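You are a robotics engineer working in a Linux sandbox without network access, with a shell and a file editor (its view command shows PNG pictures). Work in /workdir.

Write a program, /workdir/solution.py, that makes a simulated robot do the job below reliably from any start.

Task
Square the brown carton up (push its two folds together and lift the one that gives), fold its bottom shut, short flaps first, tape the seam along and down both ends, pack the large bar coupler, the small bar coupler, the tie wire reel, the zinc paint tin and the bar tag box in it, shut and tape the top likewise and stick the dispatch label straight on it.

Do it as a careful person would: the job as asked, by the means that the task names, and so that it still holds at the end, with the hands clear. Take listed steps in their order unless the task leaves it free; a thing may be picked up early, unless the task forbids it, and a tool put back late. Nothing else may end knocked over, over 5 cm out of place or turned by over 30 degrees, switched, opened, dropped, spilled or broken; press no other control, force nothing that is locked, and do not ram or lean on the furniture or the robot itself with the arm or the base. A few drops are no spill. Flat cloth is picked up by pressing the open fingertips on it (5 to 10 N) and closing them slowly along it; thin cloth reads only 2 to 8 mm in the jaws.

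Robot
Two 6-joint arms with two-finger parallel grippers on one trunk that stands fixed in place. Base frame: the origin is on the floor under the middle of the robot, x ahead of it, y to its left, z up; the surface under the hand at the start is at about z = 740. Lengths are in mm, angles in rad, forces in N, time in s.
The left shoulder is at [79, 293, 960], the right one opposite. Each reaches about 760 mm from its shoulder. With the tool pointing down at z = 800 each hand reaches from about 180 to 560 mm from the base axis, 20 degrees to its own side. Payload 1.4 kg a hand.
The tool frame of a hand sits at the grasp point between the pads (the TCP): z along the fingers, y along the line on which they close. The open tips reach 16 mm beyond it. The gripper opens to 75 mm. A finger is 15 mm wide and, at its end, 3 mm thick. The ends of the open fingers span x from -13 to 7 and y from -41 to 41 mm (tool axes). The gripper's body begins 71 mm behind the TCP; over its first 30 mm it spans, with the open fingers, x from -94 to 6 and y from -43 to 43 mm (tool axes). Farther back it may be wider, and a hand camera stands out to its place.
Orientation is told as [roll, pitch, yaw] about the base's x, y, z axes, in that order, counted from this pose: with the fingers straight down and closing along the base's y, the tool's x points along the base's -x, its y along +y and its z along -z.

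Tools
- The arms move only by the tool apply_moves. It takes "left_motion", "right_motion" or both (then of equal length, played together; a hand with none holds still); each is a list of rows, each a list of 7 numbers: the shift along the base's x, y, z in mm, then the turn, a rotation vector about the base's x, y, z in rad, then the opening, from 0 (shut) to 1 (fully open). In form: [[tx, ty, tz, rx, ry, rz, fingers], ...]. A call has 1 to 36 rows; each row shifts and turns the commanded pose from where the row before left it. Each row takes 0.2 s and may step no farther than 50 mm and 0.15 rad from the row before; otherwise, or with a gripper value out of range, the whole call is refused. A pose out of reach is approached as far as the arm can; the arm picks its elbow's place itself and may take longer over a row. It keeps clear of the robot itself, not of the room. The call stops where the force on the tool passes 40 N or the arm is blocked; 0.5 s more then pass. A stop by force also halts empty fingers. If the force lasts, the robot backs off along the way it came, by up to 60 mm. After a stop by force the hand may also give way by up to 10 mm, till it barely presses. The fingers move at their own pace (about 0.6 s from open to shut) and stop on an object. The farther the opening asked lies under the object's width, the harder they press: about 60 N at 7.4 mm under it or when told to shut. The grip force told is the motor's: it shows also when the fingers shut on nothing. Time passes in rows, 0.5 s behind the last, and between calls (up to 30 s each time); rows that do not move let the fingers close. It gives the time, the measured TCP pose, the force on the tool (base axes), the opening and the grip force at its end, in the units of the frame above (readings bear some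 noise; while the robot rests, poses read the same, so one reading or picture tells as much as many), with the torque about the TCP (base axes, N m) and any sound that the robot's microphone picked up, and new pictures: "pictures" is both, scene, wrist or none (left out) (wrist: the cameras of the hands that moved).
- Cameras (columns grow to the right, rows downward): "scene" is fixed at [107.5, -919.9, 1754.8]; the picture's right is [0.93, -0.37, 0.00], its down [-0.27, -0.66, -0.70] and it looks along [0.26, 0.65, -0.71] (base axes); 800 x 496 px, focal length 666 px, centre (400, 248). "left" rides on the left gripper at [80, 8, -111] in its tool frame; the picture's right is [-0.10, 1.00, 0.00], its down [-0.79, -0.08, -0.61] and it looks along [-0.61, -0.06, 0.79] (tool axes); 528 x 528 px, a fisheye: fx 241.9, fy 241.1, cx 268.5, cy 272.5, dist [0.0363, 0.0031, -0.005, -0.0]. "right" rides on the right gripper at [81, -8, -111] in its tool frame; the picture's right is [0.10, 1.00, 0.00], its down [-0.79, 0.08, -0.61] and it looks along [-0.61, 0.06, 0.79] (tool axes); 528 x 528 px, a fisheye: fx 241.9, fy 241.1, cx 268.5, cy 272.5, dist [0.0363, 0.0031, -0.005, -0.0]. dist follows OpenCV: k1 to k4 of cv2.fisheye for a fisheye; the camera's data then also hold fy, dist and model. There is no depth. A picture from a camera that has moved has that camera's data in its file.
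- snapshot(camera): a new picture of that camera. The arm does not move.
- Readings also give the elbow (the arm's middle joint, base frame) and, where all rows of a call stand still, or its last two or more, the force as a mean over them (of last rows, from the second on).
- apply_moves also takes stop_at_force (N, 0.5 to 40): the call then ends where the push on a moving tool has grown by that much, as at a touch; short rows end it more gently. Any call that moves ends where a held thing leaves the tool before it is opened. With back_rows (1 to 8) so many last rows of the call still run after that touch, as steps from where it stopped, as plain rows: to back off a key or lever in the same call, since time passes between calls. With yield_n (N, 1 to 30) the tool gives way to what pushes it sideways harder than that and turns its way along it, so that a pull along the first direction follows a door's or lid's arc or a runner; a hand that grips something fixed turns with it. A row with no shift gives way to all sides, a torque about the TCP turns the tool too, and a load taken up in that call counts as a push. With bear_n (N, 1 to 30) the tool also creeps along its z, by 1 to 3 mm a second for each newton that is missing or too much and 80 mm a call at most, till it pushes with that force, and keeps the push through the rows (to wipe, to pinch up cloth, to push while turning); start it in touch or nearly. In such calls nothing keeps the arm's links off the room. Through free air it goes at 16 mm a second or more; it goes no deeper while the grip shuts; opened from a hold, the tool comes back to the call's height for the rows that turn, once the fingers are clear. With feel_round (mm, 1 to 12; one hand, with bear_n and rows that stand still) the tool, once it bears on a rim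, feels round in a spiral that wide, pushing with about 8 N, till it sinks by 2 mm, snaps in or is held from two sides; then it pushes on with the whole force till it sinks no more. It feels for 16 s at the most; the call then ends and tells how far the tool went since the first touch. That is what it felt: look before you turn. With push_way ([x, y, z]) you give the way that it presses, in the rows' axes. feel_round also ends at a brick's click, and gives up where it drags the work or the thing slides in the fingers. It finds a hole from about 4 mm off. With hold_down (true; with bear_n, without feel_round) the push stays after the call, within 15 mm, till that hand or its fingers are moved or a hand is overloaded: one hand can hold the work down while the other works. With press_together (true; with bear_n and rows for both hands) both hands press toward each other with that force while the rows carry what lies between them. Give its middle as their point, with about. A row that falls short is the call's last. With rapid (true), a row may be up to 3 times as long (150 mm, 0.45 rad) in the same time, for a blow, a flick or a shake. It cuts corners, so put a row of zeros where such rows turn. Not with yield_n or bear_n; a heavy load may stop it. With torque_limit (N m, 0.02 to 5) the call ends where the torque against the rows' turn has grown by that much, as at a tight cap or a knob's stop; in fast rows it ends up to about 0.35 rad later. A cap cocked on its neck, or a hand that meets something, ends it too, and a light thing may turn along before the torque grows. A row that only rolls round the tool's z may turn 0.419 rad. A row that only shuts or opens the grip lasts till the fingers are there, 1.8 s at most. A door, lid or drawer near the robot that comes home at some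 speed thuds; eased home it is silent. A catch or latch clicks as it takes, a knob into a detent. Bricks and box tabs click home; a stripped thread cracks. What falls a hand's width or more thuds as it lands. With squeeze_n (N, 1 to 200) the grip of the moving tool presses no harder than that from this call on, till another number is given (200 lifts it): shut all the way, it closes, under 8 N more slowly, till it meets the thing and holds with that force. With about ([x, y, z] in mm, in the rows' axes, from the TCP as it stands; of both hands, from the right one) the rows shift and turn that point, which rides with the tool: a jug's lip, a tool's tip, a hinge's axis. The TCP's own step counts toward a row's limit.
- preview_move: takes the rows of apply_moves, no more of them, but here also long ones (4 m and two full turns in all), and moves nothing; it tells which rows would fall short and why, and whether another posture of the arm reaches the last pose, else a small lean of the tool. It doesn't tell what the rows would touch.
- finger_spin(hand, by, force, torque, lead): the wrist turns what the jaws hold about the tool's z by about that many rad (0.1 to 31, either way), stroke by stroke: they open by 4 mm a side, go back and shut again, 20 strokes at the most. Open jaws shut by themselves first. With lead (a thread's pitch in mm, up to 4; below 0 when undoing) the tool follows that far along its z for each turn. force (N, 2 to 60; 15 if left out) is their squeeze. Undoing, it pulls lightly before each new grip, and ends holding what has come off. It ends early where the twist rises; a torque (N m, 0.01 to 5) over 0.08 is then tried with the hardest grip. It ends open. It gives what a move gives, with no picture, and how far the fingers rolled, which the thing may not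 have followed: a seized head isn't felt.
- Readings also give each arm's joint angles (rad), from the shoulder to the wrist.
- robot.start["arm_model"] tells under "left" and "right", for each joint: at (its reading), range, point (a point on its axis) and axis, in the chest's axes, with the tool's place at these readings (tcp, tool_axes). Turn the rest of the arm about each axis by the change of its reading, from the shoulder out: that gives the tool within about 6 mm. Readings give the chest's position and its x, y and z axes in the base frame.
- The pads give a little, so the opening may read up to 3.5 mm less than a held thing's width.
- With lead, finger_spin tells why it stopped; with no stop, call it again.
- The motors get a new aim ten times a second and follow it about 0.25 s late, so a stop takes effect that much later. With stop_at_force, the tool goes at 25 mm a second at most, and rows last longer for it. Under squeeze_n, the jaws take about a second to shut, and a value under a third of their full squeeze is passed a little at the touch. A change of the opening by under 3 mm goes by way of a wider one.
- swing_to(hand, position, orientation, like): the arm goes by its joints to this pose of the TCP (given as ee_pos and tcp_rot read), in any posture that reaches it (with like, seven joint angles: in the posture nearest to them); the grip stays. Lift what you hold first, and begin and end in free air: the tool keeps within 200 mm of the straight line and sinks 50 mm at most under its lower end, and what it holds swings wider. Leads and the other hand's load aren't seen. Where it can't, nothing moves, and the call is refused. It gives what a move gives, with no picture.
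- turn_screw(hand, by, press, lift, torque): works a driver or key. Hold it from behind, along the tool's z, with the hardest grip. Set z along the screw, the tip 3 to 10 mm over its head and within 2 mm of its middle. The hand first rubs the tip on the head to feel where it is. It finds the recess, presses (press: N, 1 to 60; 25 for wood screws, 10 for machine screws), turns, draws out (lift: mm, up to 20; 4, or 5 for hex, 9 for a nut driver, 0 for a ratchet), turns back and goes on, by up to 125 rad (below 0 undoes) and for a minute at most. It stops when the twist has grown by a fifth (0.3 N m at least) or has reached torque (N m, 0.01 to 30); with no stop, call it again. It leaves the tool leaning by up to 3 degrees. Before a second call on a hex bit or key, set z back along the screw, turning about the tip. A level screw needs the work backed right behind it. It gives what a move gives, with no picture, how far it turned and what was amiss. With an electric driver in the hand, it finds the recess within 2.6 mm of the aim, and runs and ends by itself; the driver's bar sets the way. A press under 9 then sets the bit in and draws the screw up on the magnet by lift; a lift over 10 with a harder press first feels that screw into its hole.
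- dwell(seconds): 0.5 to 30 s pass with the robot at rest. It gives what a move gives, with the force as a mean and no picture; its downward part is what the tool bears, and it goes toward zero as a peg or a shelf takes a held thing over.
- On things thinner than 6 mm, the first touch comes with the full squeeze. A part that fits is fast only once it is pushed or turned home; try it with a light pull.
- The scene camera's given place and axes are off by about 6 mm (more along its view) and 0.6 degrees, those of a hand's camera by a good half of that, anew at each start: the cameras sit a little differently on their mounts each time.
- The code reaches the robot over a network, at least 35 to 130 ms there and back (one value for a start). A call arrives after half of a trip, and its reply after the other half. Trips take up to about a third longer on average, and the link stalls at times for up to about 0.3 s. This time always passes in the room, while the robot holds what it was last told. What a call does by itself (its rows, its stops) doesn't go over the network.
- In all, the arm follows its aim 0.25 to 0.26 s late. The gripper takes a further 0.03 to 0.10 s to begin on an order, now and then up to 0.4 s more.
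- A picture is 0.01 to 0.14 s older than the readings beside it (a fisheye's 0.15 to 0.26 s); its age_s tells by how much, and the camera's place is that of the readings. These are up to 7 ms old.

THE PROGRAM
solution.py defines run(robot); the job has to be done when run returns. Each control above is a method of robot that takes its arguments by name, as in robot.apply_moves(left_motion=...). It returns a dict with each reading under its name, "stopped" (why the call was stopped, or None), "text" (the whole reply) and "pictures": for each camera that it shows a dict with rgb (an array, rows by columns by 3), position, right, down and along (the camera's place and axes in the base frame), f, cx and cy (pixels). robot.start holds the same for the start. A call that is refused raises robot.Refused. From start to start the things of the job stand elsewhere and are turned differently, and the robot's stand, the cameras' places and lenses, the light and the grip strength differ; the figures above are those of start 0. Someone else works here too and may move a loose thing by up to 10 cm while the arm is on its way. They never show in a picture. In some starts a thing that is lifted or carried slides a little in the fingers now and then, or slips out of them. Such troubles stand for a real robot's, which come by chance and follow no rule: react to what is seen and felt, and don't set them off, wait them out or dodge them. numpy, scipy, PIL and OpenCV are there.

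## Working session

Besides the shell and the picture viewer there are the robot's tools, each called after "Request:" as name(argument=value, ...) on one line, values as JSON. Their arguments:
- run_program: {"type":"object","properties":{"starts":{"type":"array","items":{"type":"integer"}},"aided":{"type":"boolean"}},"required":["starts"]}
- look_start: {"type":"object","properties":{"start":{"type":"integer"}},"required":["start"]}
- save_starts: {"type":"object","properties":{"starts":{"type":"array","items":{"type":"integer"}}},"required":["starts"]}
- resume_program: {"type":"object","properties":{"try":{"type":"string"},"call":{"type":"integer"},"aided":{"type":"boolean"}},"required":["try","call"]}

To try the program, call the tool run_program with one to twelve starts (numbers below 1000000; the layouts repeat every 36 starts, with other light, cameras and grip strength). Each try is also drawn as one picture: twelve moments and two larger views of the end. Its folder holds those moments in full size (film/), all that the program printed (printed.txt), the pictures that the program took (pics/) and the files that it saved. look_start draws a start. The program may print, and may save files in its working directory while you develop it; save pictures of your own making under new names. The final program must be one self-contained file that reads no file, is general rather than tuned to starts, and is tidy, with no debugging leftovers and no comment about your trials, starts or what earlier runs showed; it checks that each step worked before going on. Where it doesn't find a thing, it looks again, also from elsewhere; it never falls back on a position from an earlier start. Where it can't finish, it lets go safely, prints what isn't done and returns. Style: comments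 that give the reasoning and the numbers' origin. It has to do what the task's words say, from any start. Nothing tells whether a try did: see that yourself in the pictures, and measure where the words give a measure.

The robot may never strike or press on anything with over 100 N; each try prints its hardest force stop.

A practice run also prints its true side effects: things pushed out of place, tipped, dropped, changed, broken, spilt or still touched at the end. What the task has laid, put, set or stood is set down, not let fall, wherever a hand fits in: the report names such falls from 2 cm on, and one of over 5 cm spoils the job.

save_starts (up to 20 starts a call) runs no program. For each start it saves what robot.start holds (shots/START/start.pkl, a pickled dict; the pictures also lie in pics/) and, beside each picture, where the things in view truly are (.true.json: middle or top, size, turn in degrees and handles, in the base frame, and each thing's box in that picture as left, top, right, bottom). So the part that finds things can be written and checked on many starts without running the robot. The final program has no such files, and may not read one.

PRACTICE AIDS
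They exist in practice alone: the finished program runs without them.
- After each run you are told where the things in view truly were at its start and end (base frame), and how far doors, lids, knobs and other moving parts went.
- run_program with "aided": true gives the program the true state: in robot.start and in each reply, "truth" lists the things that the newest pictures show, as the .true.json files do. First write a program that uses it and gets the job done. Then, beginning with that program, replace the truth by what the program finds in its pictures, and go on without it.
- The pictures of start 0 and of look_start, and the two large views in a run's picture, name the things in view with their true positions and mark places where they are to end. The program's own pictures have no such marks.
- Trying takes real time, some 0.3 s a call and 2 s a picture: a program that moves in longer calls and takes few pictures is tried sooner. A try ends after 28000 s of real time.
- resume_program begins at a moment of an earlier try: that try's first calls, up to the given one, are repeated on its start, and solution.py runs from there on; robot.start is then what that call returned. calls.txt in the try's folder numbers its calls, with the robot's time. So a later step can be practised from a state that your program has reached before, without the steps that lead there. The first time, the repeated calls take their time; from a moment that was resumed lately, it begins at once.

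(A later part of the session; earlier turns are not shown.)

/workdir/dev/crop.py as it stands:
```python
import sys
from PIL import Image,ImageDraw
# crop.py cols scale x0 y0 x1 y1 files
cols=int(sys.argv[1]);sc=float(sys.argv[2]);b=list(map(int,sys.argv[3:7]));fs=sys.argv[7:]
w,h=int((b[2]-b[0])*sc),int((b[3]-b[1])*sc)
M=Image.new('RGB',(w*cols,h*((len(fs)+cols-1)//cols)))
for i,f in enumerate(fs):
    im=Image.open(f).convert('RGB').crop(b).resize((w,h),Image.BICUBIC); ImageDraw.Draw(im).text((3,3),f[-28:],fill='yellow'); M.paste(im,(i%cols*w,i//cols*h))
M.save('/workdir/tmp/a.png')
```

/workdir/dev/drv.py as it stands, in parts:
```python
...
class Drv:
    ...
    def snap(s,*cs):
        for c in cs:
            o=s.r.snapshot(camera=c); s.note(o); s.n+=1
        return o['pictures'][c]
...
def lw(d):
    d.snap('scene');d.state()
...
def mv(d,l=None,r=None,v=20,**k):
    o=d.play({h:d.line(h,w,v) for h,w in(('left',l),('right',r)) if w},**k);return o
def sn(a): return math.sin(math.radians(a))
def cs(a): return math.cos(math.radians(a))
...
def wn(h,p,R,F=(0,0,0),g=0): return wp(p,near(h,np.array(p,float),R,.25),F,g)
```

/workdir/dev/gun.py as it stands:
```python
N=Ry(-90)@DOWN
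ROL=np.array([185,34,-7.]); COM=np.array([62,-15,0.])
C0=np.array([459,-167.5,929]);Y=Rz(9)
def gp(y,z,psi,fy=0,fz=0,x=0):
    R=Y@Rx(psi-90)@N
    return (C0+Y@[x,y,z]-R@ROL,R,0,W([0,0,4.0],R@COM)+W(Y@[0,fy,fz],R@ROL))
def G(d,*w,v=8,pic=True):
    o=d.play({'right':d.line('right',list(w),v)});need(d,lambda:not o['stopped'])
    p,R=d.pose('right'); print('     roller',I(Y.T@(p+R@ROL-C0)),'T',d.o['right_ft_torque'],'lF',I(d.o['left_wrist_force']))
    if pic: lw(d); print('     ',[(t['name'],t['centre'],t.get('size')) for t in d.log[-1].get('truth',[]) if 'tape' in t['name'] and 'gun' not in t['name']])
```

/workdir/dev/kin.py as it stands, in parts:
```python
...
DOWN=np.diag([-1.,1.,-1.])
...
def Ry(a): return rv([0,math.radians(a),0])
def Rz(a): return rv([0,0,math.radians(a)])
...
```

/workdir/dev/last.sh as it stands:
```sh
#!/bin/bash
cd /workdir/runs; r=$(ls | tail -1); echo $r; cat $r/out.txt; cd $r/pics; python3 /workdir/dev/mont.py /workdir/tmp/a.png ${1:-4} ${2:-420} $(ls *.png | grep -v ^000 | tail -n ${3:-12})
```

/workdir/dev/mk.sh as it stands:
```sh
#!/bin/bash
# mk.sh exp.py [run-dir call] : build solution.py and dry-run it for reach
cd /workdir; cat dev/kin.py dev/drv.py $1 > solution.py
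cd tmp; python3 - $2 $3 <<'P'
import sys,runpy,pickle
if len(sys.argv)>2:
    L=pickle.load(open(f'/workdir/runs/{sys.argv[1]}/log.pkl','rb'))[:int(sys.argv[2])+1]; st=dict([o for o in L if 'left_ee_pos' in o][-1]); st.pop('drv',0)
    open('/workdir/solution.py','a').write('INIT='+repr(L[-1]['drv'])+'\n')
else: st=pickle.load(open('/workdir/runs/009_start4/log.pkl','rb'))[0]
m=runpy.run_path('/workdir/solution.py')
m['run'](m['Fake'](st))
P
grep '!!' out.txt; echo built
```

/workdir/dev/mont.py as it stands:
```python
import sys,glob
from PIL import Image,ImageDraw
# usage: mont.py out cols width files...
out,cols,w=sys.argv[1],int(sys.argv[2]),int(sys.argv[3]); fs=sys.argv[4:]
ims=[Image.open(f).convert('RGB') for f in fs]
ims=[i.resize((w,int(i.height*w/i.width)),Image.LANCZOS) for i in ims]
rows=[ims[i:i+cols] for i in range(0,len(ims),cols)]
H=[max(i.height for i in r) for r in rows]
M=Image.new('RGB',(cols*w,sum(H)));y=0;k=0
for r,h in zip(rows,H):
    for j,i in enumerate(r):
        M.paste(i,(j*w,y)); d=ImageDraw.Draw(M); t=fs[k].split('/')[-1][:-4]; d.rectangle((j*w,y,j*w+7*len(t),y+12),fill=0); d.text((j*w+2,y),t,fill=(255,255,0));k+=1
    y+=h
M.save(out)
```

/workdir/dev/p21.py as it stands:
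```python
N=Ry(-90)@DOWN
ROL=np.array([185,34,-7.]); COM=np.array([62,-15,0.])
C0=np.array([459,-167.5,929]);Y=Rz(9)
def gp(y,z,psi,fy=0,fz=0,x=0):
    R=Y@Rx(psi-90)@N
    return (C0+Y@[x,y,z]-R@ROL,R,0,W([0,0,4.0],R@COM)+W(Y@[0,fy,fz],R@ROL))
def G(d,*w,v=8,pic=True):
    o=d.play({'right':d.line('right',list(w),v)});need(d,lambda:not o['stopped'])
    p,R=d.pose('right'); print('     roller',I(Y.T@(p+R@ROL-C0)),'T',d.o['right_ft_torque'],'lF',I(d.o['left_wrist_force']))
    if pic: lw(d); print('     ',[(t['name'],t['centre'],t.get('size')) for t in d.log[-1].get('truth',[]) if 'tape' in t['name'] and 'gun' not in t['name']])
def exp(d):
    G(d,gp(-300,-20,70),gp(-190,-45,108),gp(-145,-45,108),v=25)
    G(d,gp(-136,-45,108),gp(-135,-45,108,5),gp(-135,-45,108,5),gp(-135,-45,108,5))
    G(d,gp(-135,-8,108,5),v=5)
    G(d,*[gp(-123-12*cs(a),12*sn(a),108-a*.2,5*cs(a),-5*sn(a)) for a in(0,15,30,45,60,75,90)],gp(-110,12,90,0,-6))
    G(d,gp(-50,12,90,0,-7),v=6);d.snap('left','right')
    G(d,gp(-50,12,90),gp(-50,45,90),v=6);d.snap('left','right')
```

Request:
resume_program(try="044_start4", call=154, aided=true)

```text
start 4: the program ran to its end; ended at 216 s after 12 calls; force stops 0; side effects: wk carton back bottom is still touched; wk carton front bottom is still touched; wk gun is still touched; picture: runs/045_start4/film.png
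truly, at the start (base frame, mm): brown carton middle [460.0, -145.0, 742.0], turned -90.0 degrees; large bar coupler middle [297.0, 89.0, 756.0], turned -177.0 degrees; brown carton inside top [415.0, -145.0, 828.0], turned -90.0 degrees; small bar coupler middle [340.0, 220.0, 753.0], turned -120.0 degrees; tie wire reel middle [488.0, 22.0, 755.0], turned 95.0 degrees; zinc paint tin middle [362.0, 138.0, 760.0], turned 86.0 degrees; bar tag box middle [444.0, 137.0, 755.0], turned 88.0 degrees; dispatch label middle [605.0, 70.0, 815.0], turned -90.0 degrees; brown carton left bottom flap middle [370.0, -110.0, 749.0], turned to 0.0 degrees (shut 90.0, open 0.0); brown carton front bottom flap middle [366.0, -145.0, 742.0], turned to 0.0 degrees (shut 90.0, open 0.0); brown carton left wall middle [460.0, -110.0, 749.0], turned to 2.0 degrees (shut 90.0, open 0.0); label feeder middle [631.0, 70.0, 777.0], turned -90.0 degrees; brown carton back bottom flap middle [366.0, -315.0, 752.0], turned to 0.0 degrees (shut 90.0, open 0.0); brown carton left top flap middle [550.0, -110.0, 749.0], turned to 0.0 degrees (shut 90.0, open 0.0); brown carton back wall middle [460.0, -315.0, 752.0], turned to 178.0 degrees (shut 90.0, open 0.0); brown carton front top flap middle [554.0, -145.0, 742.0], turned to 0.0 degrees (shut 90.0, open 0.0)
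truly, at the end (base frame, mm): brown carton middle [363.0, -165.0, 876.0], turned -86.0 degrees; large bar coupler middle [297.0, 89.0, 756.0], turned -177.0 degrees; brown carton inside top [449.0, -158.0, 921.0], turned -86.0 degrees; small bar coupler middle [340.0, 220.0, 753.0], turned -120.0 degrees; zinc paint tin middle [362.0, 138.0, 760.0], turned 86.0 degrees; bar tag box middle [444.0, 137.0, 755.0], turned 88.0 degrees; dispatch label middle [605.0, 70.0, 815.0], turned -90.0 degrees; brown carton left bottom flap middle [442.0, -81.0, 918.0], turned to 96.3 degrees (shut 90.0, open 0.0); red tape gun middle [507.0, -465.0, 1060.0], turned -84.0 degrees; brown carton left wall middle [440.0, -38.0, 876.0], turned to 88.9 degrees (shut 90.0, open 0.0); brown carton front bottom flap middle [406.0, -161.0, 927.0], turned to 90.5 degrees (shut 90.0, open 0.0); brown carton back bottom flap middle [493.0, -158.0, 927.0], turned to 90.5 degrees (shut 90.0, open 0.0); brown carton back wall middle [536.0, -154.0, 876.0], turned to 91.1 degrees (shut 90.0, open 0.0); brown carton left top flap middle [440.0, -38.0, 786.0], turned to 0.0 degrees (shut 90.0, open 0.0); brown carton right bottom flap middle [456.0, -238.0, 919.0], turned to 96.0 degrees (shut 90.0, open 0.0); brown carton back top flap middle [534.0, -155.0, 783.0], turned to 2.2 degrees (shut 90.0, open 0.0)
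truly, parts that move: brown carton left bottom flap turns from 90 (shut) to 0 (open) degrees: 0 at the start, 0 to 96.3 on the way, 96.3 at the end; brown carton front bottom flap turns from 90 (shut) to 0 (open) degrees: 0 at the start, 0 to 90.5 on the way, 90.5 at the end; brown carton left wall turns from 90 (shut) to 0 (open) degrees: 2 at the start, 2 to 88.9 on the way, 88.9 at the end; brown carton back bottom flap turns from 90 (shut) to 0 (open) degrees: 0 at the start, 0 to 90.5 on the way, 90.5 at the end; brown carton left top flap turns from 90 (shut) to 0 (open) degrees: 0 at the start, 0 to 0 on the way, 0 at the end; brown carton back wall turns from 90 (shut) to 0 (open) degrees: 178 at the start, 91.1 to 178 on the way, 91.1 at the end; brown carton front top flap turns from 90 (shut) to 0 (open) degrees: 0 at the start, 0 to 0 on the way, 0 at the end; brown carton right bottom flap turns from 90 (shut) to 0 (open) degrees: 96.2 at the start, 96 to 96.2 on the way, 96 at the end
```

```bash
cd /workdir; bash dev/last.sh 4 440 8
```

```text
045_start4
   ** None {'heard': 'snap'}
155  r tip 476,-132,1175 e -0,-1,-2 0,0,0 F -2,-1,-5 gap 21.9
     roller -1,-30,68 T [0.26, -0.05, 0.05] lF 0,1,8
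      carton [363.0, -165.0, 876.0] -86.0 90 bbf=90 fbf=90 lbf=96 rbf=96 btf=2 ftf=-0? ltf=0 rtf=-0? bw=91.1 lw=88.9 rw=88.8?
      []
158  r tip 487,-191,1190 e 1,-1,-3 1,0,0 F -0,0,-4 gap 21.9
     roller 0,-120,96 T [0.25, -0.02, 0.0] lF -1,1,9
      carton [363.0, -165.0, 876.0] -86.0 90 bbf=90 fbf=90 lbf=96 rbf=96 btf=2 ftf=-0? ltf=0 rtf=-0? bw=91.1 lw=88.9 rw=88.8?
      []
161  r tip 512,-360,1173 e -1,0,-2 0,0,0 F -1,1,-5 gap 21.9
     roller -2,-229,58 T [0.17, 0.01, -0.06] lF 0,1,9
      carton [363.0, -165.0, 876.0] -86.0 90 bbf=90 fbf=90 lbf=96 rbf=96 btf=2 ftf=-0? ltf=0 rtf=-0? bw=91.1 lw=88.9 rw=88.8?
      []
164  r tip 524,-430,1096 e 1,-1,0 0,0,-0 F -0,-0,-5 gap 21.9
     roller -0,-299,-20 T [0.2, 0.03, 0.0] lF 0,2,9
      carton [363.0, -165.0, 876.0] -86.0 90 bbf=90 fbf=90 lbf=96 rbf=96 btf=2 ftf=-0? ltf=0 rtf=-0? bw=91.1 lw=88.9 rw=88.8?
      []
```

View /workdir/tmp/a.png

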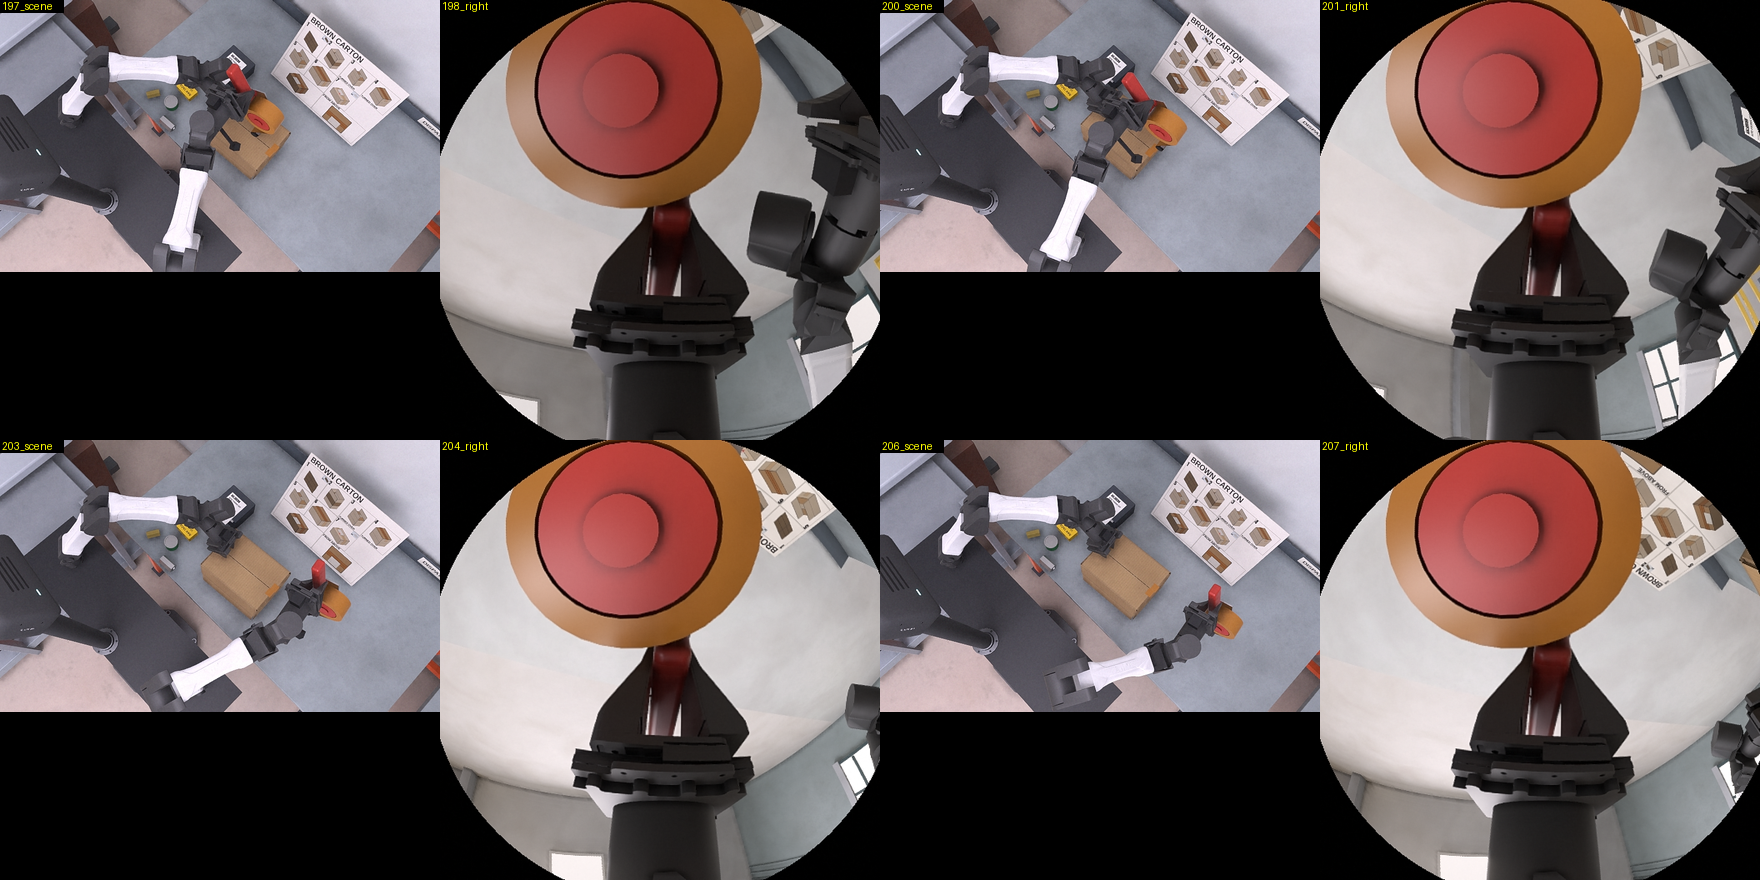

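```bash
cd /workdir; python3 dev/crop.py 2 4 350 160 550 330 runs/045_start4/pics/206_scene.png runs/045_start4/film/11*.png
```

```text
(no output)
```

View /workdir/tmp/a.png

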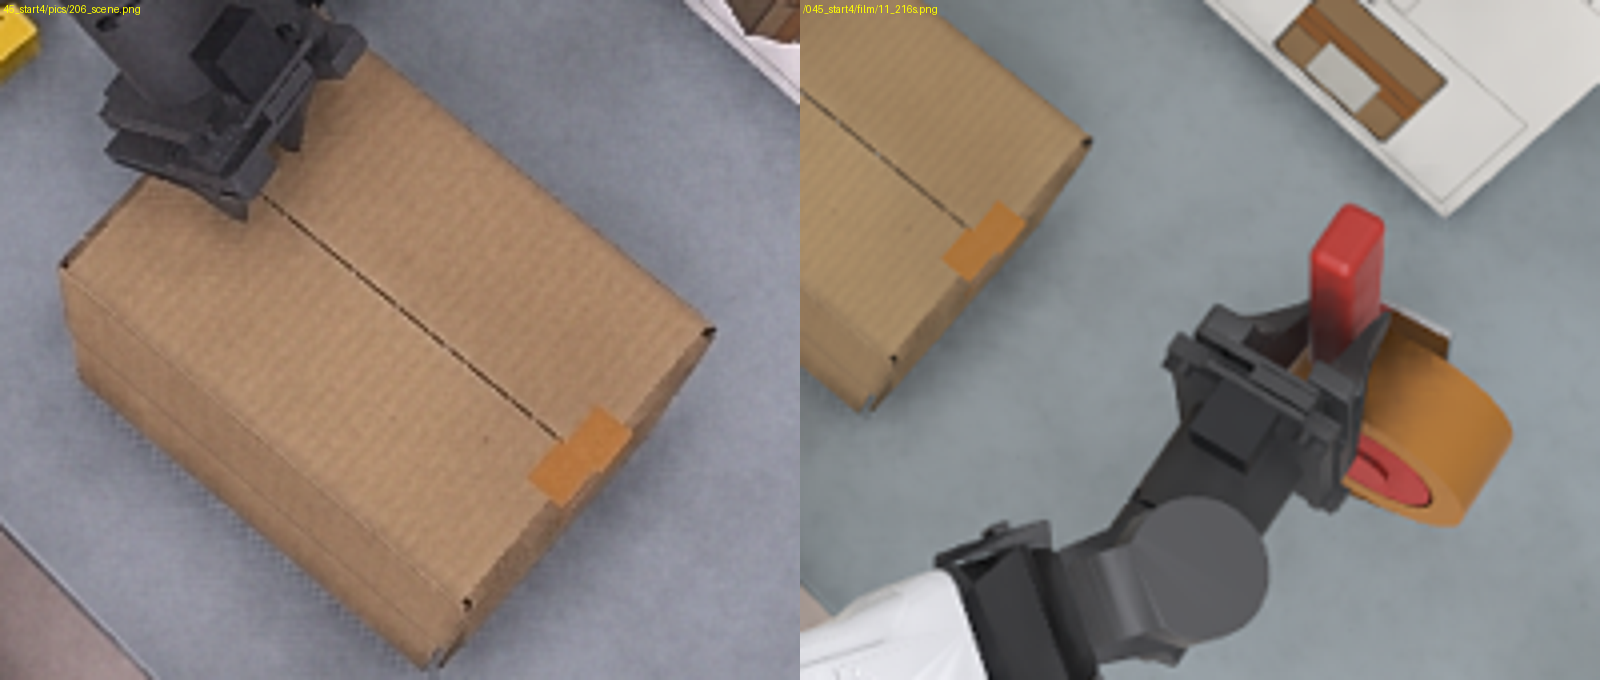

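```bash
cd /workdir
cat dev/gun.py - > dev/p21.py <<'E'
def exp(d):
    B=lambda *p:C0+Y@np.array(p,float)
    G(d,gp(-300,-20,70),gp(-190,-60,108),gp(-145,-60,108),v=25,pic=False)
    G(d,gp(-134,-60,108),gp(-132,-60,108,3),gp(-132,-60,108,3,.5),gp(-132,-12,108,3,.7),v=5,pic=False)
    G(d,gp(-132,-4,106,1.2,.7),*[gp(-120-12*cs(a),12*sn(a),105-a*.1,cs(a)+.7*sn(a),.7*cs(a)-sn(a)) for a in(0,15,30,45,60,75,90)],gp(-112,12,95,.7,-1),v=4,pic=False)
    G(d,gp(-105,12,95,.7,-3),gp(10,12,90,.7,-3),v=6)
    RL=Y@Rz(-90)@Ry(-45)@DOWN;R2=Y@Rz(-115)@Ry(-55)@DOWN
    mv(d,[wn('left',B(0,68,2),RL,g=.55),wn('left',B(10,90,25),RL,g=.55)],v=10);lw(d)
    mv(d,[wn('left',B(68,100,20),R2),wn('left',B(68,100,2),R2),wn('left',B(68,100,0),R2,(0,0,-7))],v=10);lw(d);print(d.R['left'])
    G(d,gp(20,12,60,.7,-3),gp(40,12,25,.7,-3),gp(110,12,20,.7,-3),v=6);d.snap('left')
    G(d,gp(118,12,20,.7,-1.2),*[gp(122+12*sn(a),12*cs(a),20,.7*cs(a)-sn(a),-.7*sn(a)-cs(a)) for a in(0,15,30,45,60,75,90)],gp(134,-8,20,-1,-.7),v=4,pic=False)
    G(d,gp(134,-15,20,-3,-.7),gp(134,-60,20,-3,-.7),v=5);d.snap('left')
    G(d,gp(134,-60,45,-3,-.7),v=5)
    G(d,gp(145,-60,45),gp(200,-50,45),v=8)
    G(d,gp(200,40,45),gp(0,70,80),gp(-250,40,90),v=20);d.snap('left')
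E
bash dev/mk.sh dev/p21.py 042_start4 138 2>&1 | tail -12; grep -A3 '^\[\[' tmp/out.txt
```

```text
built
[[ 0.2  1.  -0.1]
 [ 0.5 -0.2 -0.8]
 [-0.8  0.1 -0.5]]
149  r tip 434,114,999 e -5,7,-36 12,7,1 F 0,-0,-5 gap 21.9
```

Request:
resume_program(try="042_start4", call=138, aided=true)

```text
start 4: the program ran to its end; ended at 233 s after 26 calls; force stops 0; side effects: wk carton left is still touched; wk gun is still touched; picture: runs/046_start4/film.png
truly, at the start (base frame, mm): brown carton middle [460.0, -145.0, 742.0], turned -90.0 degrees; large bar coupler middle [297.0, 89.0, 756.0], turned -177.0 degrees; brown carton inside top [415.0, -145.0, 828.0], turned -90.0 degrees; small bar coupler middle [340.0, 220.0, 753.0], turned -120.0 degrees; tie wire reel middle [488.0, 22.0, 755.0], turned 95.0 degrees; zinc paint tin middle [362.0, 138.0, 760.0], turned 86.0 degrees; bar tag box middle [444.0, 137.0, 755.0], turned 88.0 degrees; dispatch label middle [605.0, 70.0, 815.0], turned -90.0 degrees; brown carton left bottom flap middle [370.0, -110.0, 749.0], turned to 0.0 degrees (shut 90.0, open 0.0); brown carton front bottom flap middle [366.0, -145.0, 742.0], turned to 0.0 degrees (shut 90.0, open 0.0); brown carton left wall middle [460.0, -110.0, 749.0], turned to 2.0 degrees (shut 90.0, open 0.0); label feeder middle [631.0, 70.0, 777.0], turned -90.0 degrees; brown carton back bottom flap middle [366.0, -315.0, 752.0], turned to 0.0 degrees (shut 90.0, open 0.0); brown carton left top flap middle [550.0, -110.0, 749.0], turned to 0.0 degrees (shut 90.0, open 0.0); brown carton back wall middle [460.0, -315.0, 752.0], turned to 178.0 degrees (shut 90.0, open 0.0); brown carton front top flap middle [554.0, -145.0,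 742.0], turned to 0.0 degrees (shut 90.0, open 0.0)
truly, at the end (base frame, mm): brown carton middle [370.0, -180.0, 876.0], turned -81.0 degrees; large bar coupler middle [297.0, 89.0, 756.0], turned -177.0 degrees; brown carton inside top [456.0, -167.0, 921.0], turned -81.0 degrees; small bar coupler middle [340.0, 220.0, 753.0], turned -120.0 degrees; tie wire reel middle [488.0, 22.0, 755.0], turned 95.0 degrees; zinc paint tin middle [362.0, 138.0, 760.0], turned 86.0 degrees; dispatch label middle [605.0, 70.0, 815.0], turned -90.0 degrees; red tape gun middle [435.0, -22.0, 1079.0], turned -75.0 degrees; brown carton left wall middle [438.0, -48.0, 876.0], turned to 89.1 degrees (shut 90.0, open 0.0); brown carton left bottom flap middle [444.0, -91.0, 918.0], turned to 96.3 degrees (shut 90.0, open 0.0); brown carton back wall middle [542.0, -156.0, 876.0], turned to 90.9 degrees (shut 90.0, open 0.0); brown carton left top flap middle [438.0, -48.0, 786.0], turned to 0.0 degrees (shut 90.0, open 0.0); brown carton back bottom flap middle [500.0, -163.0, 927.0], turned to 90.2 degrees (shut 90.0, open 0.0); brown carton front bottom flap middle [413.0, -174.0, 927.0], turned to 90.6 degrees (shut 90.0, open 0.0); brown carton back top flap middle [542.0, -156.0, 783.0], turned to 0.5 degrees (shut 90.0, open 0.0); label feeder middle [631.0, 70.0, 777.0], turned -90.0 degrees
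truly, parts that move: brown carton left bottom flap turns from 90 (shut) to 0 (open) degrees: 0 at the start, 0 to 96.3 on the way, 96.3 at the end; brown carton front bottom flap turns from 90 (shut) to 0 (open) degrees: 0 at the start, 0 to 90.6 on the way, 90.6 at the end; brown carton left wall turns from 90 (shut) to 0 (open) degrees: 2 at the start, 2 to 89.3 on the way, 89.1 at the end; brown carton back bottom flap turns from 90 (shut) to 0 (open) degrees: 0 at the start, 0 to 90.3 on the way, 90.2 at the end; brown carton left top flap turns from 90 (shut) to 0 (open) degrees: 0 at the start, 0 to 0 on the way, 0 at the end; brown carton back wall turns from 90 (shut) to 0 (open) degrees: 178 at the start, 90.7 to 178 on the way, 90.9 at the end; brown carton front top flap turns from 90 (shut) to 0 (open) degrees: 0 at the start, 0 to 0.8 on the way, 0.8 at the end; brown carton right bottom flap turns from 90 (shut) to 0 (open) degrees: 96.2 at the start, 96.1 to 96.2 on the way, 96.1 at the end
```

```bash
cd /workdir; bash dev/last.sh 4 440 11
```

```text
046_start4
139  r tip 519,-395,1032 e 0,1,-4 0,0,1 F 1,-2,-4 gap 21.9
     roller -1,-143,-63 T [-0.03, -0.02, 0.05] lF 0,-1,7
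140  r tip 516,-382,1081 e 0,1,-2 1,0,0 F 0,-3,-5 gap 21.9
     roller -1,-129,-13 T [-0.4, -0.07, -0.02] lF -1,0,8
141  r tip 509,-321,1123 e 2,2,0 1,0,1 F 1,0,-2 gap 21.9
     roller 2,-107,13 T [0.14, 0.03, 0.03] lF 1,-2,6
142  r tip 484,-185,1124 e -2,2,-3 1,1,1 F -0,-2,-3 gap 21.9
     roller -3,15,10 T [0.19, -0.03, 0.04] lF 1,-2,6
      carton [371.0, -178.0, 876.0] -81.0 90 bbf=90 fbf=91 lbf=96 rbf=96 btf=1 ftf=1 ltf=0 rtf=-0? bw=90.8 lw=89.2 rw=87.7?
      []
   ** None {'heard': 'rip'}
144  l tip 455,-77,950 e 0,0,-4 1,0,0 F 2,-2,0 gap 41.1
      carton [370.0, -178.0, 876.0] -81.0 90 bbf=90 fbf=90 lbf=96 rbf=96 btf=0? ftf=1? ltf=0 rtf=-0? bw=90.7 lw=89.3 rw=87.7?
146  l tip 510,-59,928 e -1,-1,-1 1,-0,0 F -4,2,6
      carton [370.0, -178.0, 876.0] -81.0 90 bbf=90 fbf=90 lbf=96 rbf=96? btf=0 ftf=1? ltf=0 rtf=-0? bw=90.7 lw=89.3 rw=87.7?
[[ 0.2  1.  -0.1]
 [ 0.5 -0.2 -0.8]
 [-0.8  0.1 -0.5]]
   ** None {'the left forearm leant on something, up to 5 N': '', 'heard': 'rip'}
   ** None {'right hand out of reach, approached as far as the arm can': 'row 8 (row 8: the arm would meet the other arm; short by 6.0 mm and 0.0 rad)', 'the left forearm leant on something, up to 9 N': ''}
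149  r tip 454,6,1074 e 15,-97,37 14,-3,-9 F -2,-10,-0 gap 21.9
     roller -13,40,13 T [0.47, -0.15, 0.17] lF 0,1,1
      carton [370.0, -178.0, 876.0] -81.0 90 bbf=88 fbf=89 lbf=96 rbf=96? btf=0 ftf=1? ltf=0 rtf=-0? bw=90.8 lw=89.2 rw=87.7?
      []
   ** None {'right hand out of reach, approached as far as the arm can': 'row 1 (row 1: the arm would meet the other arm; short by 3.0 mm and 0.017 rad)', 'the left forearm leant on something, up to 9 N': ''}
   ** None {'the left forearm leant on something, up to 9 N': ''}
153  r tip 454,6,1073 e 18,-121,55 14,-4,-9 F -2,-8,3 gap 21.9
     roller -13,40,12 T [0.25, -0.08, 0.09] lF -1,1,0
   ** None {'the left forearm leant on something, up to 11 N': ''}
154  r tip 452,33,1015 e 16,-95,50 -3,-3,-3 F -0,0,6 gap 22.2
     roller -4,32,-1 T [-1.3, -0.01, -0.19] lF 0,2,1
      carton [371.0, -180.0, 876.0] -81.0 90 bbf=90 fbf=91 lbf=96 rbf=96? btf=0 ftf=1? ltf=0 rtf=-0? bw=90.9 lw=89.1 rw=87.7?
      []
   ** None {'heard': 'rip'}
157  r tip 460,-24,1078 e 16,-98,52 -3,-5,-3 F -0,-1,8 gap 22.5
     roller 6,25,-0 T [-1.4, 0.05, -0.02] lF 0,1,-0
      carton [370.0, -181.0, 876.0] -81.0 90 bbf=90 fbf=91 lbf=96 rbf=96? btf=0 ftf=1? ltf=0 rtf=-0? bw=90.9 lw=89.1 rw=87.7?
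      []
   ** None {'right hand out of reach, approached as far as the arm can': 'row 7 (row 7: the arm would meet the other arm; short by 6.0 mm and 0.0 rad)', 'heard': 'rip'}
159  r tip 450,34,1095 e 16,-106,59 5,-5,1 F -1,-2,7 gap 22.5
     roller 18,103,3 T [-1.0, -0.02, -0.04] lF 2,1,1
      carton [370.0, -180.0, 876.0] -81.0 90 bbf=90 fbf=91 lbf=96 rbf=96? btf=0 ftf=1? ltf=0 rtf=-0? bw=90.9 lw=89.1 rw=87.7?
      []
   ** None {'right hand out of reach, approached as far as the arm can': 'row 1 (row 1: the arm would meet the other arm; short by 20.0 mm and 0.017 rad)'}
162  r tip 450,23,1101 e -76,466,-56 -37,-14,-1 F -2,-1,6 gap 22.5
     roller 22,99,4 T [-0.97, 0.14, -0.24] lF -1,1,0
      carton [370.0, -180.0, 876.0] -81.0 90 bbf=90 fbf=91 lbf=96 rbf=96? btf=0 ftf=1? ltf=0 rtf=-0? bw=90.9 lw=89.1 rw=87.7?
      []
```

View /workdir/tmp/a.png

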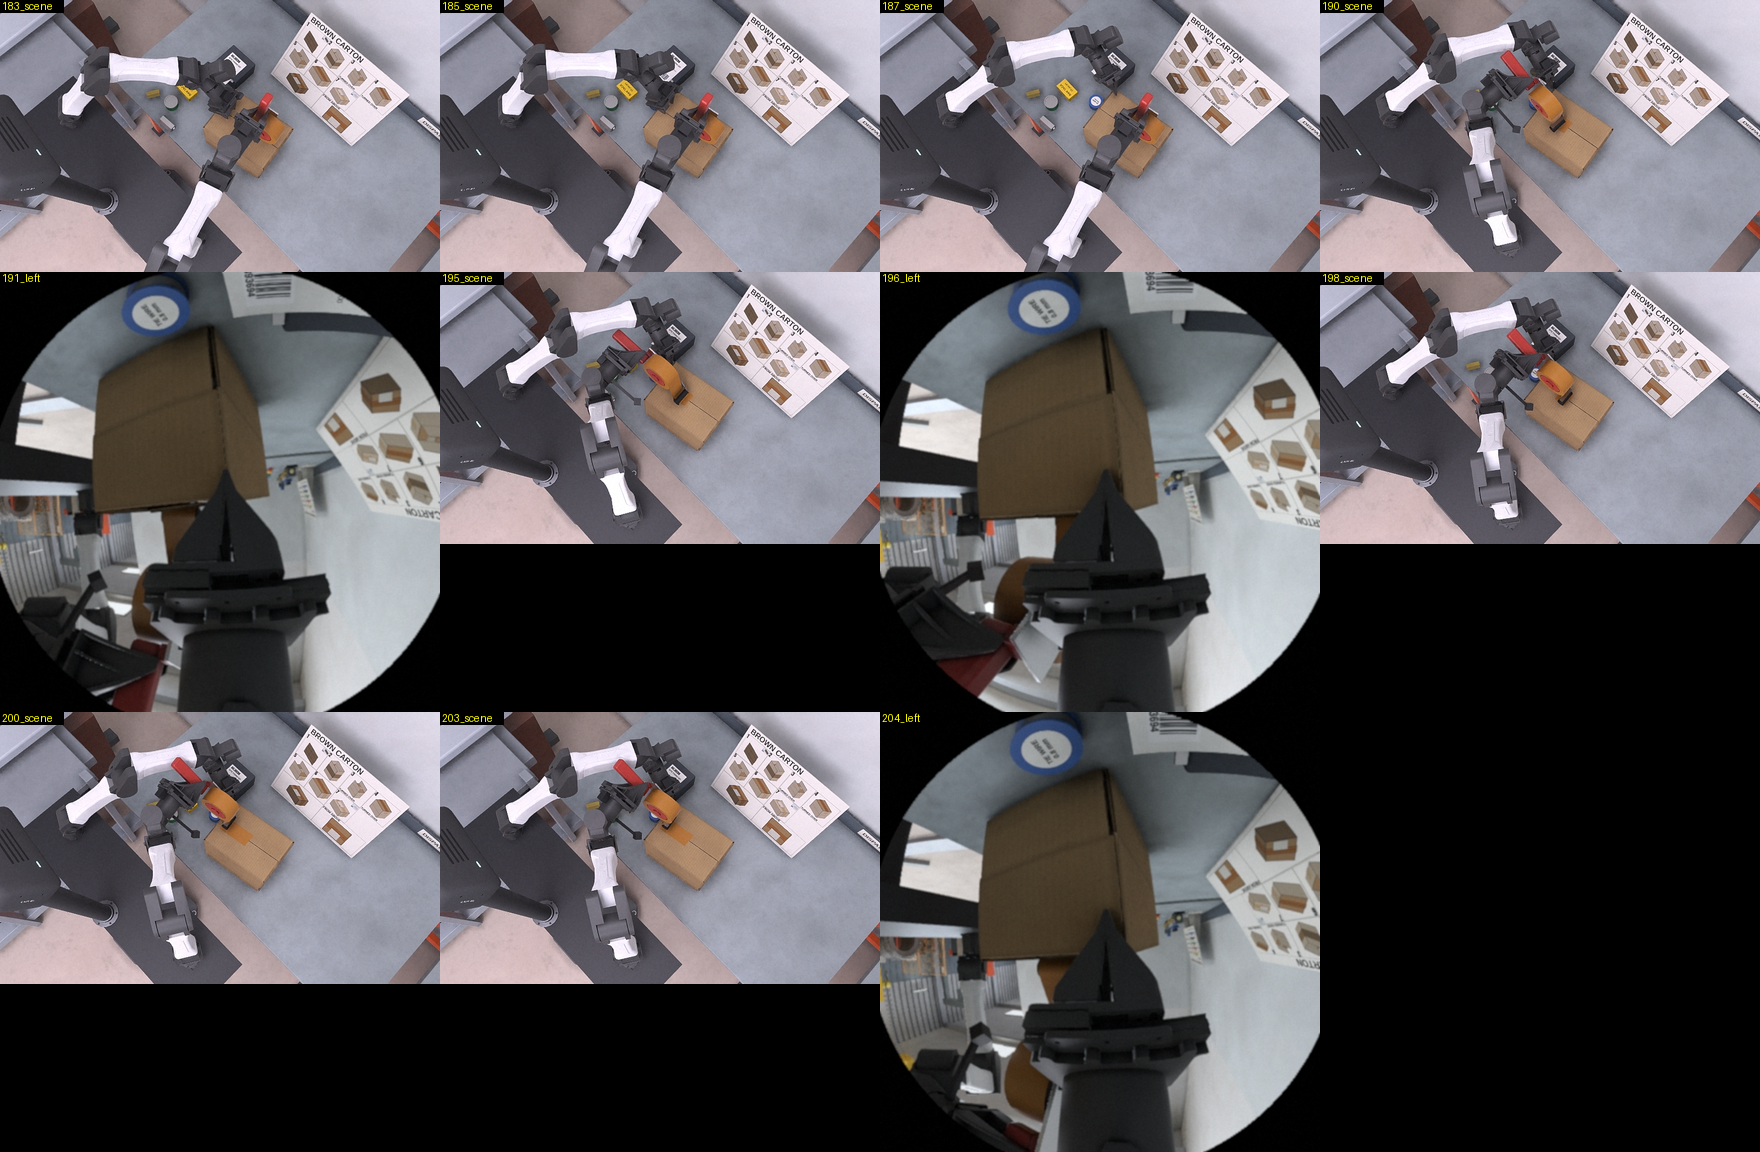

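```bash
cd /workdir
for r in runs/006_*; do echo $r $(stat -c %y $r/film.png | cut -c12-19) $(stat -c %y $r/pics/000_scene.png | cut -c12-19) $(tail -1 $r/calls.txt) $(ls $r/pics/*.png | wc -l); done; for r in runs/005* runs/007* runs/04*; do echo $r $(stat -c %y $r/film.png | cut -c12-19) $(stat -c %y $r/solution.py | cut -c12-19) $(tail -1 $r/calls.txt); done; stat -c '%y %n' dev/p[1-5].py dev/p2[0-2].py; cat dev/cal1.py | head -120
```

```text
runs/006_start11 00:00:00 00:00:00 49 163.7 s snapshot 49
runs/006_start34 00:00:00 00:00:00 1 0.1 s snapshot 4
runs/006_start4 00:00:00 00:00:00 49 163.1 s snapshot 49
runs/006_start5 00:00:00 00:00:00 1 0.1 s snapshot 4
runs/005_start4 00:00:00 02:05:51 30 51.4 s snapshot
runs/007_start4 00:00:00 02:15:26 31 52.1 s snapshot
runs/040_start4 00:00:00 03:52:38 118 134.6 s snapshot
runs/041_start4 00:00:00 03:55:37 116 131.3 s snapshot
runs/042_start4 00:00:00 04:00:15 138 184.5 s snapshot
runs/043_start4 00:00:00 04:05:15 155 209.2 s snapshot
runs/044_start4 00:00:00 04:11:28 154 202.5 s snapshot
runs/045_start4 00:00:00 04:14:32 166 215.7 s snapshot
runs/046_start4 00:00:00 04:18:39 164 232.8 s snapshot
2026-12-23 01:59:47.150881144 +0000 dev/p1.py
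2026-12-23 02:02:27.794991688 +0000 dev/p2.py
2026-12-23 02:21:09.734941303 +0000 dev/p3.py
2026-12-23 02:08:31.850975338 +0000 dev/p4.py
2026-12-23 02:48:03.394868835 +0000 dev/p5.py
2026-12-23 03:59:46.652427363 +0000 dev/p20.py
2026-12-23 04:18:08.539880519 +0000 dev/p21.py
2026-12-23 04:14:11.838234333 +0000 dev/p22.py
import sys; sys.path.insert(0,'dev')
from cam import *
from kin import *
import glob
from scipy.optimize import least_squares
from scipy.ndimage import map_coordinates, gaussian_filter1d
np.set_printoptions(precision=2,suppress=True,linewidth=200)
def flat_edges(FL=136.3):
    zt=lambda u: 753.5 if u<=-50 else 753.5-(u+50)*6.5/170
    E=[]
    def seg(a,b,n):
        L=np.hypot(a[0]-b[0],a[1]-b[1])
        for t in np.linspace(0.08,0.92,int(L/7)):
            u=a[0]+(b[0]-a[0])*t;v=a[1]+(b[1]-a[1])*t;E.append([u,v,zt(u),*n,0])
    for s in(1,-1):
        seg((-53,s*FL),(-287,s*FL),(0,s)); seg((117,s*(FL-3.5)),(-47,s*(FL-3.5)),(0,s))
        seg((-287,s*51),(-287,s*FL),(-1,0)); seg((117,s*47),(117,s*132),(1,0))
        seg((-53,s*51),(-53,s*FL),(1,0)); seg((-47,s*51),(-47,s*132),(-1,0))
    seg((-290,-50),(-290,50),(-1,0)); seg((120,-47),(120,47),(1,0))
    E=np.array(E); return E[:,:3],E[:,3:]
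def moved(c,x,piv):
    R=rv(x[3:]); d=dict(c); d['position']=piv+R@(np.array(c['position'])-piv)+x[:3]
    for k in('right','down','along'): d[k]=R@np.array(c[k])
    return d
def find(c,S,P,N,w):
    T=np.cross(N,[0,0,1.]);uv=project(c,P);t=project(c,P+T)-uv;n=np.stack([t[:,1],-t[:,0]],1);n/=np.linalg.norm(n,axis=1)[:,None]
    n*=np.sign(((project(c,P+N)-uv)*n).sum(1))[:,None]
    s=np.arange(-w-2,w+2.1,0.25);pts=uv[:,None]+s[None,:,None]*n[:,None]
    pr=map_coordinates(S,[pts[...,1]-0.5*OFF,pts[...,0]-0.5*OFF],order=1);g=-gaussian_filter1d(pr,2.5,axis=1,order=1)*4
    g[:,:8]=0;g[:,-8:]=0;i=g.argmax(1);q=uv+s[i,None]*n
    ok=(g.max(1)>5)&(np.hypot(q[:,0]-c['cx'],q[:,1]-c['cy'])<262)&(q.min(1)>3)&(q.max(1)<524)
    ok&=~MASK[np.clip(q[:,1].astype(int),0,527),np.clip(q[:,0].astype(int),0,527)]
    return ok,q,n
OFF=0
out={}
for r in sys.argv[1:]:
    log=pickle.load(open(f'runs/{r}/log.pkl','rb'))
    T={t['name']:t for t in log[0]['truth']}
    a=np.array(T['brown carton back wall']['pivot']);cc=np.array(T['brown carton']['centre']);u=unit((cc-a)*[1,1,0]);v=np.cross(u,[0,0,1])
    P,N=flat_edges();M=np.array([u,v,[0,0,1]]);P=P@M+cc*[1,1,0];N=N@M
    outer=np.abs(flat_edges()[0][:,0]+50)>4
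    for h in('right','left'):
        fs=sorted(glob.glob(f'runs/{r}/pics/*_{h}.png'))[1:]
        cs=[load(f) for f in fs]
        MASK=cv2.dilate((np.percentile([c['rgb'].max(2) for c in cs],80,axis=0)<105).astype(np.uint8),np.ones((11,11)))>0
        D=[]
        for c in cs:
            o=min((o for o in log if h+'_ee_pos' in o),key=lambda o:np.linalg.norm(o[h+'_ee_pos']+rpyR(o[h+'_tcp_rot'])@[80,8*SIDE[h],-111]-c['position']))
            piv=np.array(o[h+'_ee_pos']);S=c['rgb'][...,0].astype(float)-c['rgb'][...,2];x=np.zeros(6)
            for w in(22,12,6,3,2):
                ok,q,n=find(moved(c,x,piv),S,P,N,w)
                if w>6: ok&=outer
                f=lambda x:np.r_[((project(moved(c,x,piv),P[ok])-q[ok])*n[ok]).sum(1),x[:3]/30,x[3:]/0.2]
                s=least_squares(f,x,loss='cauchy',f_scale=w/5,x_scale=[1,1,1,.01,.01,.01]);x=s.x
            qq=np.delete(o[h+'_joint angles'],2)
            R=rpyR(o[h+'_tcp_rot'])
            if len(D)<9 and r==sys.argv[1]: print(h,ok.sum(),'rms %.2f'%np.median(np.abs(s.fun)),x[:3],np.degrees(x[3:]),'tool',np.degrees(R.T@x[3:]),qq)
            c.pop('rgb');D.append(dict(c=c,x=x,piv=piv,q=qq,P=P[ok],uv=q[ok],n=n[ok],o=o,res=np.median(np.abs(s.fun))))
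        out[r,h]=D
pickle.dump(out,open('tmp/cal.pkl','wb'))
```

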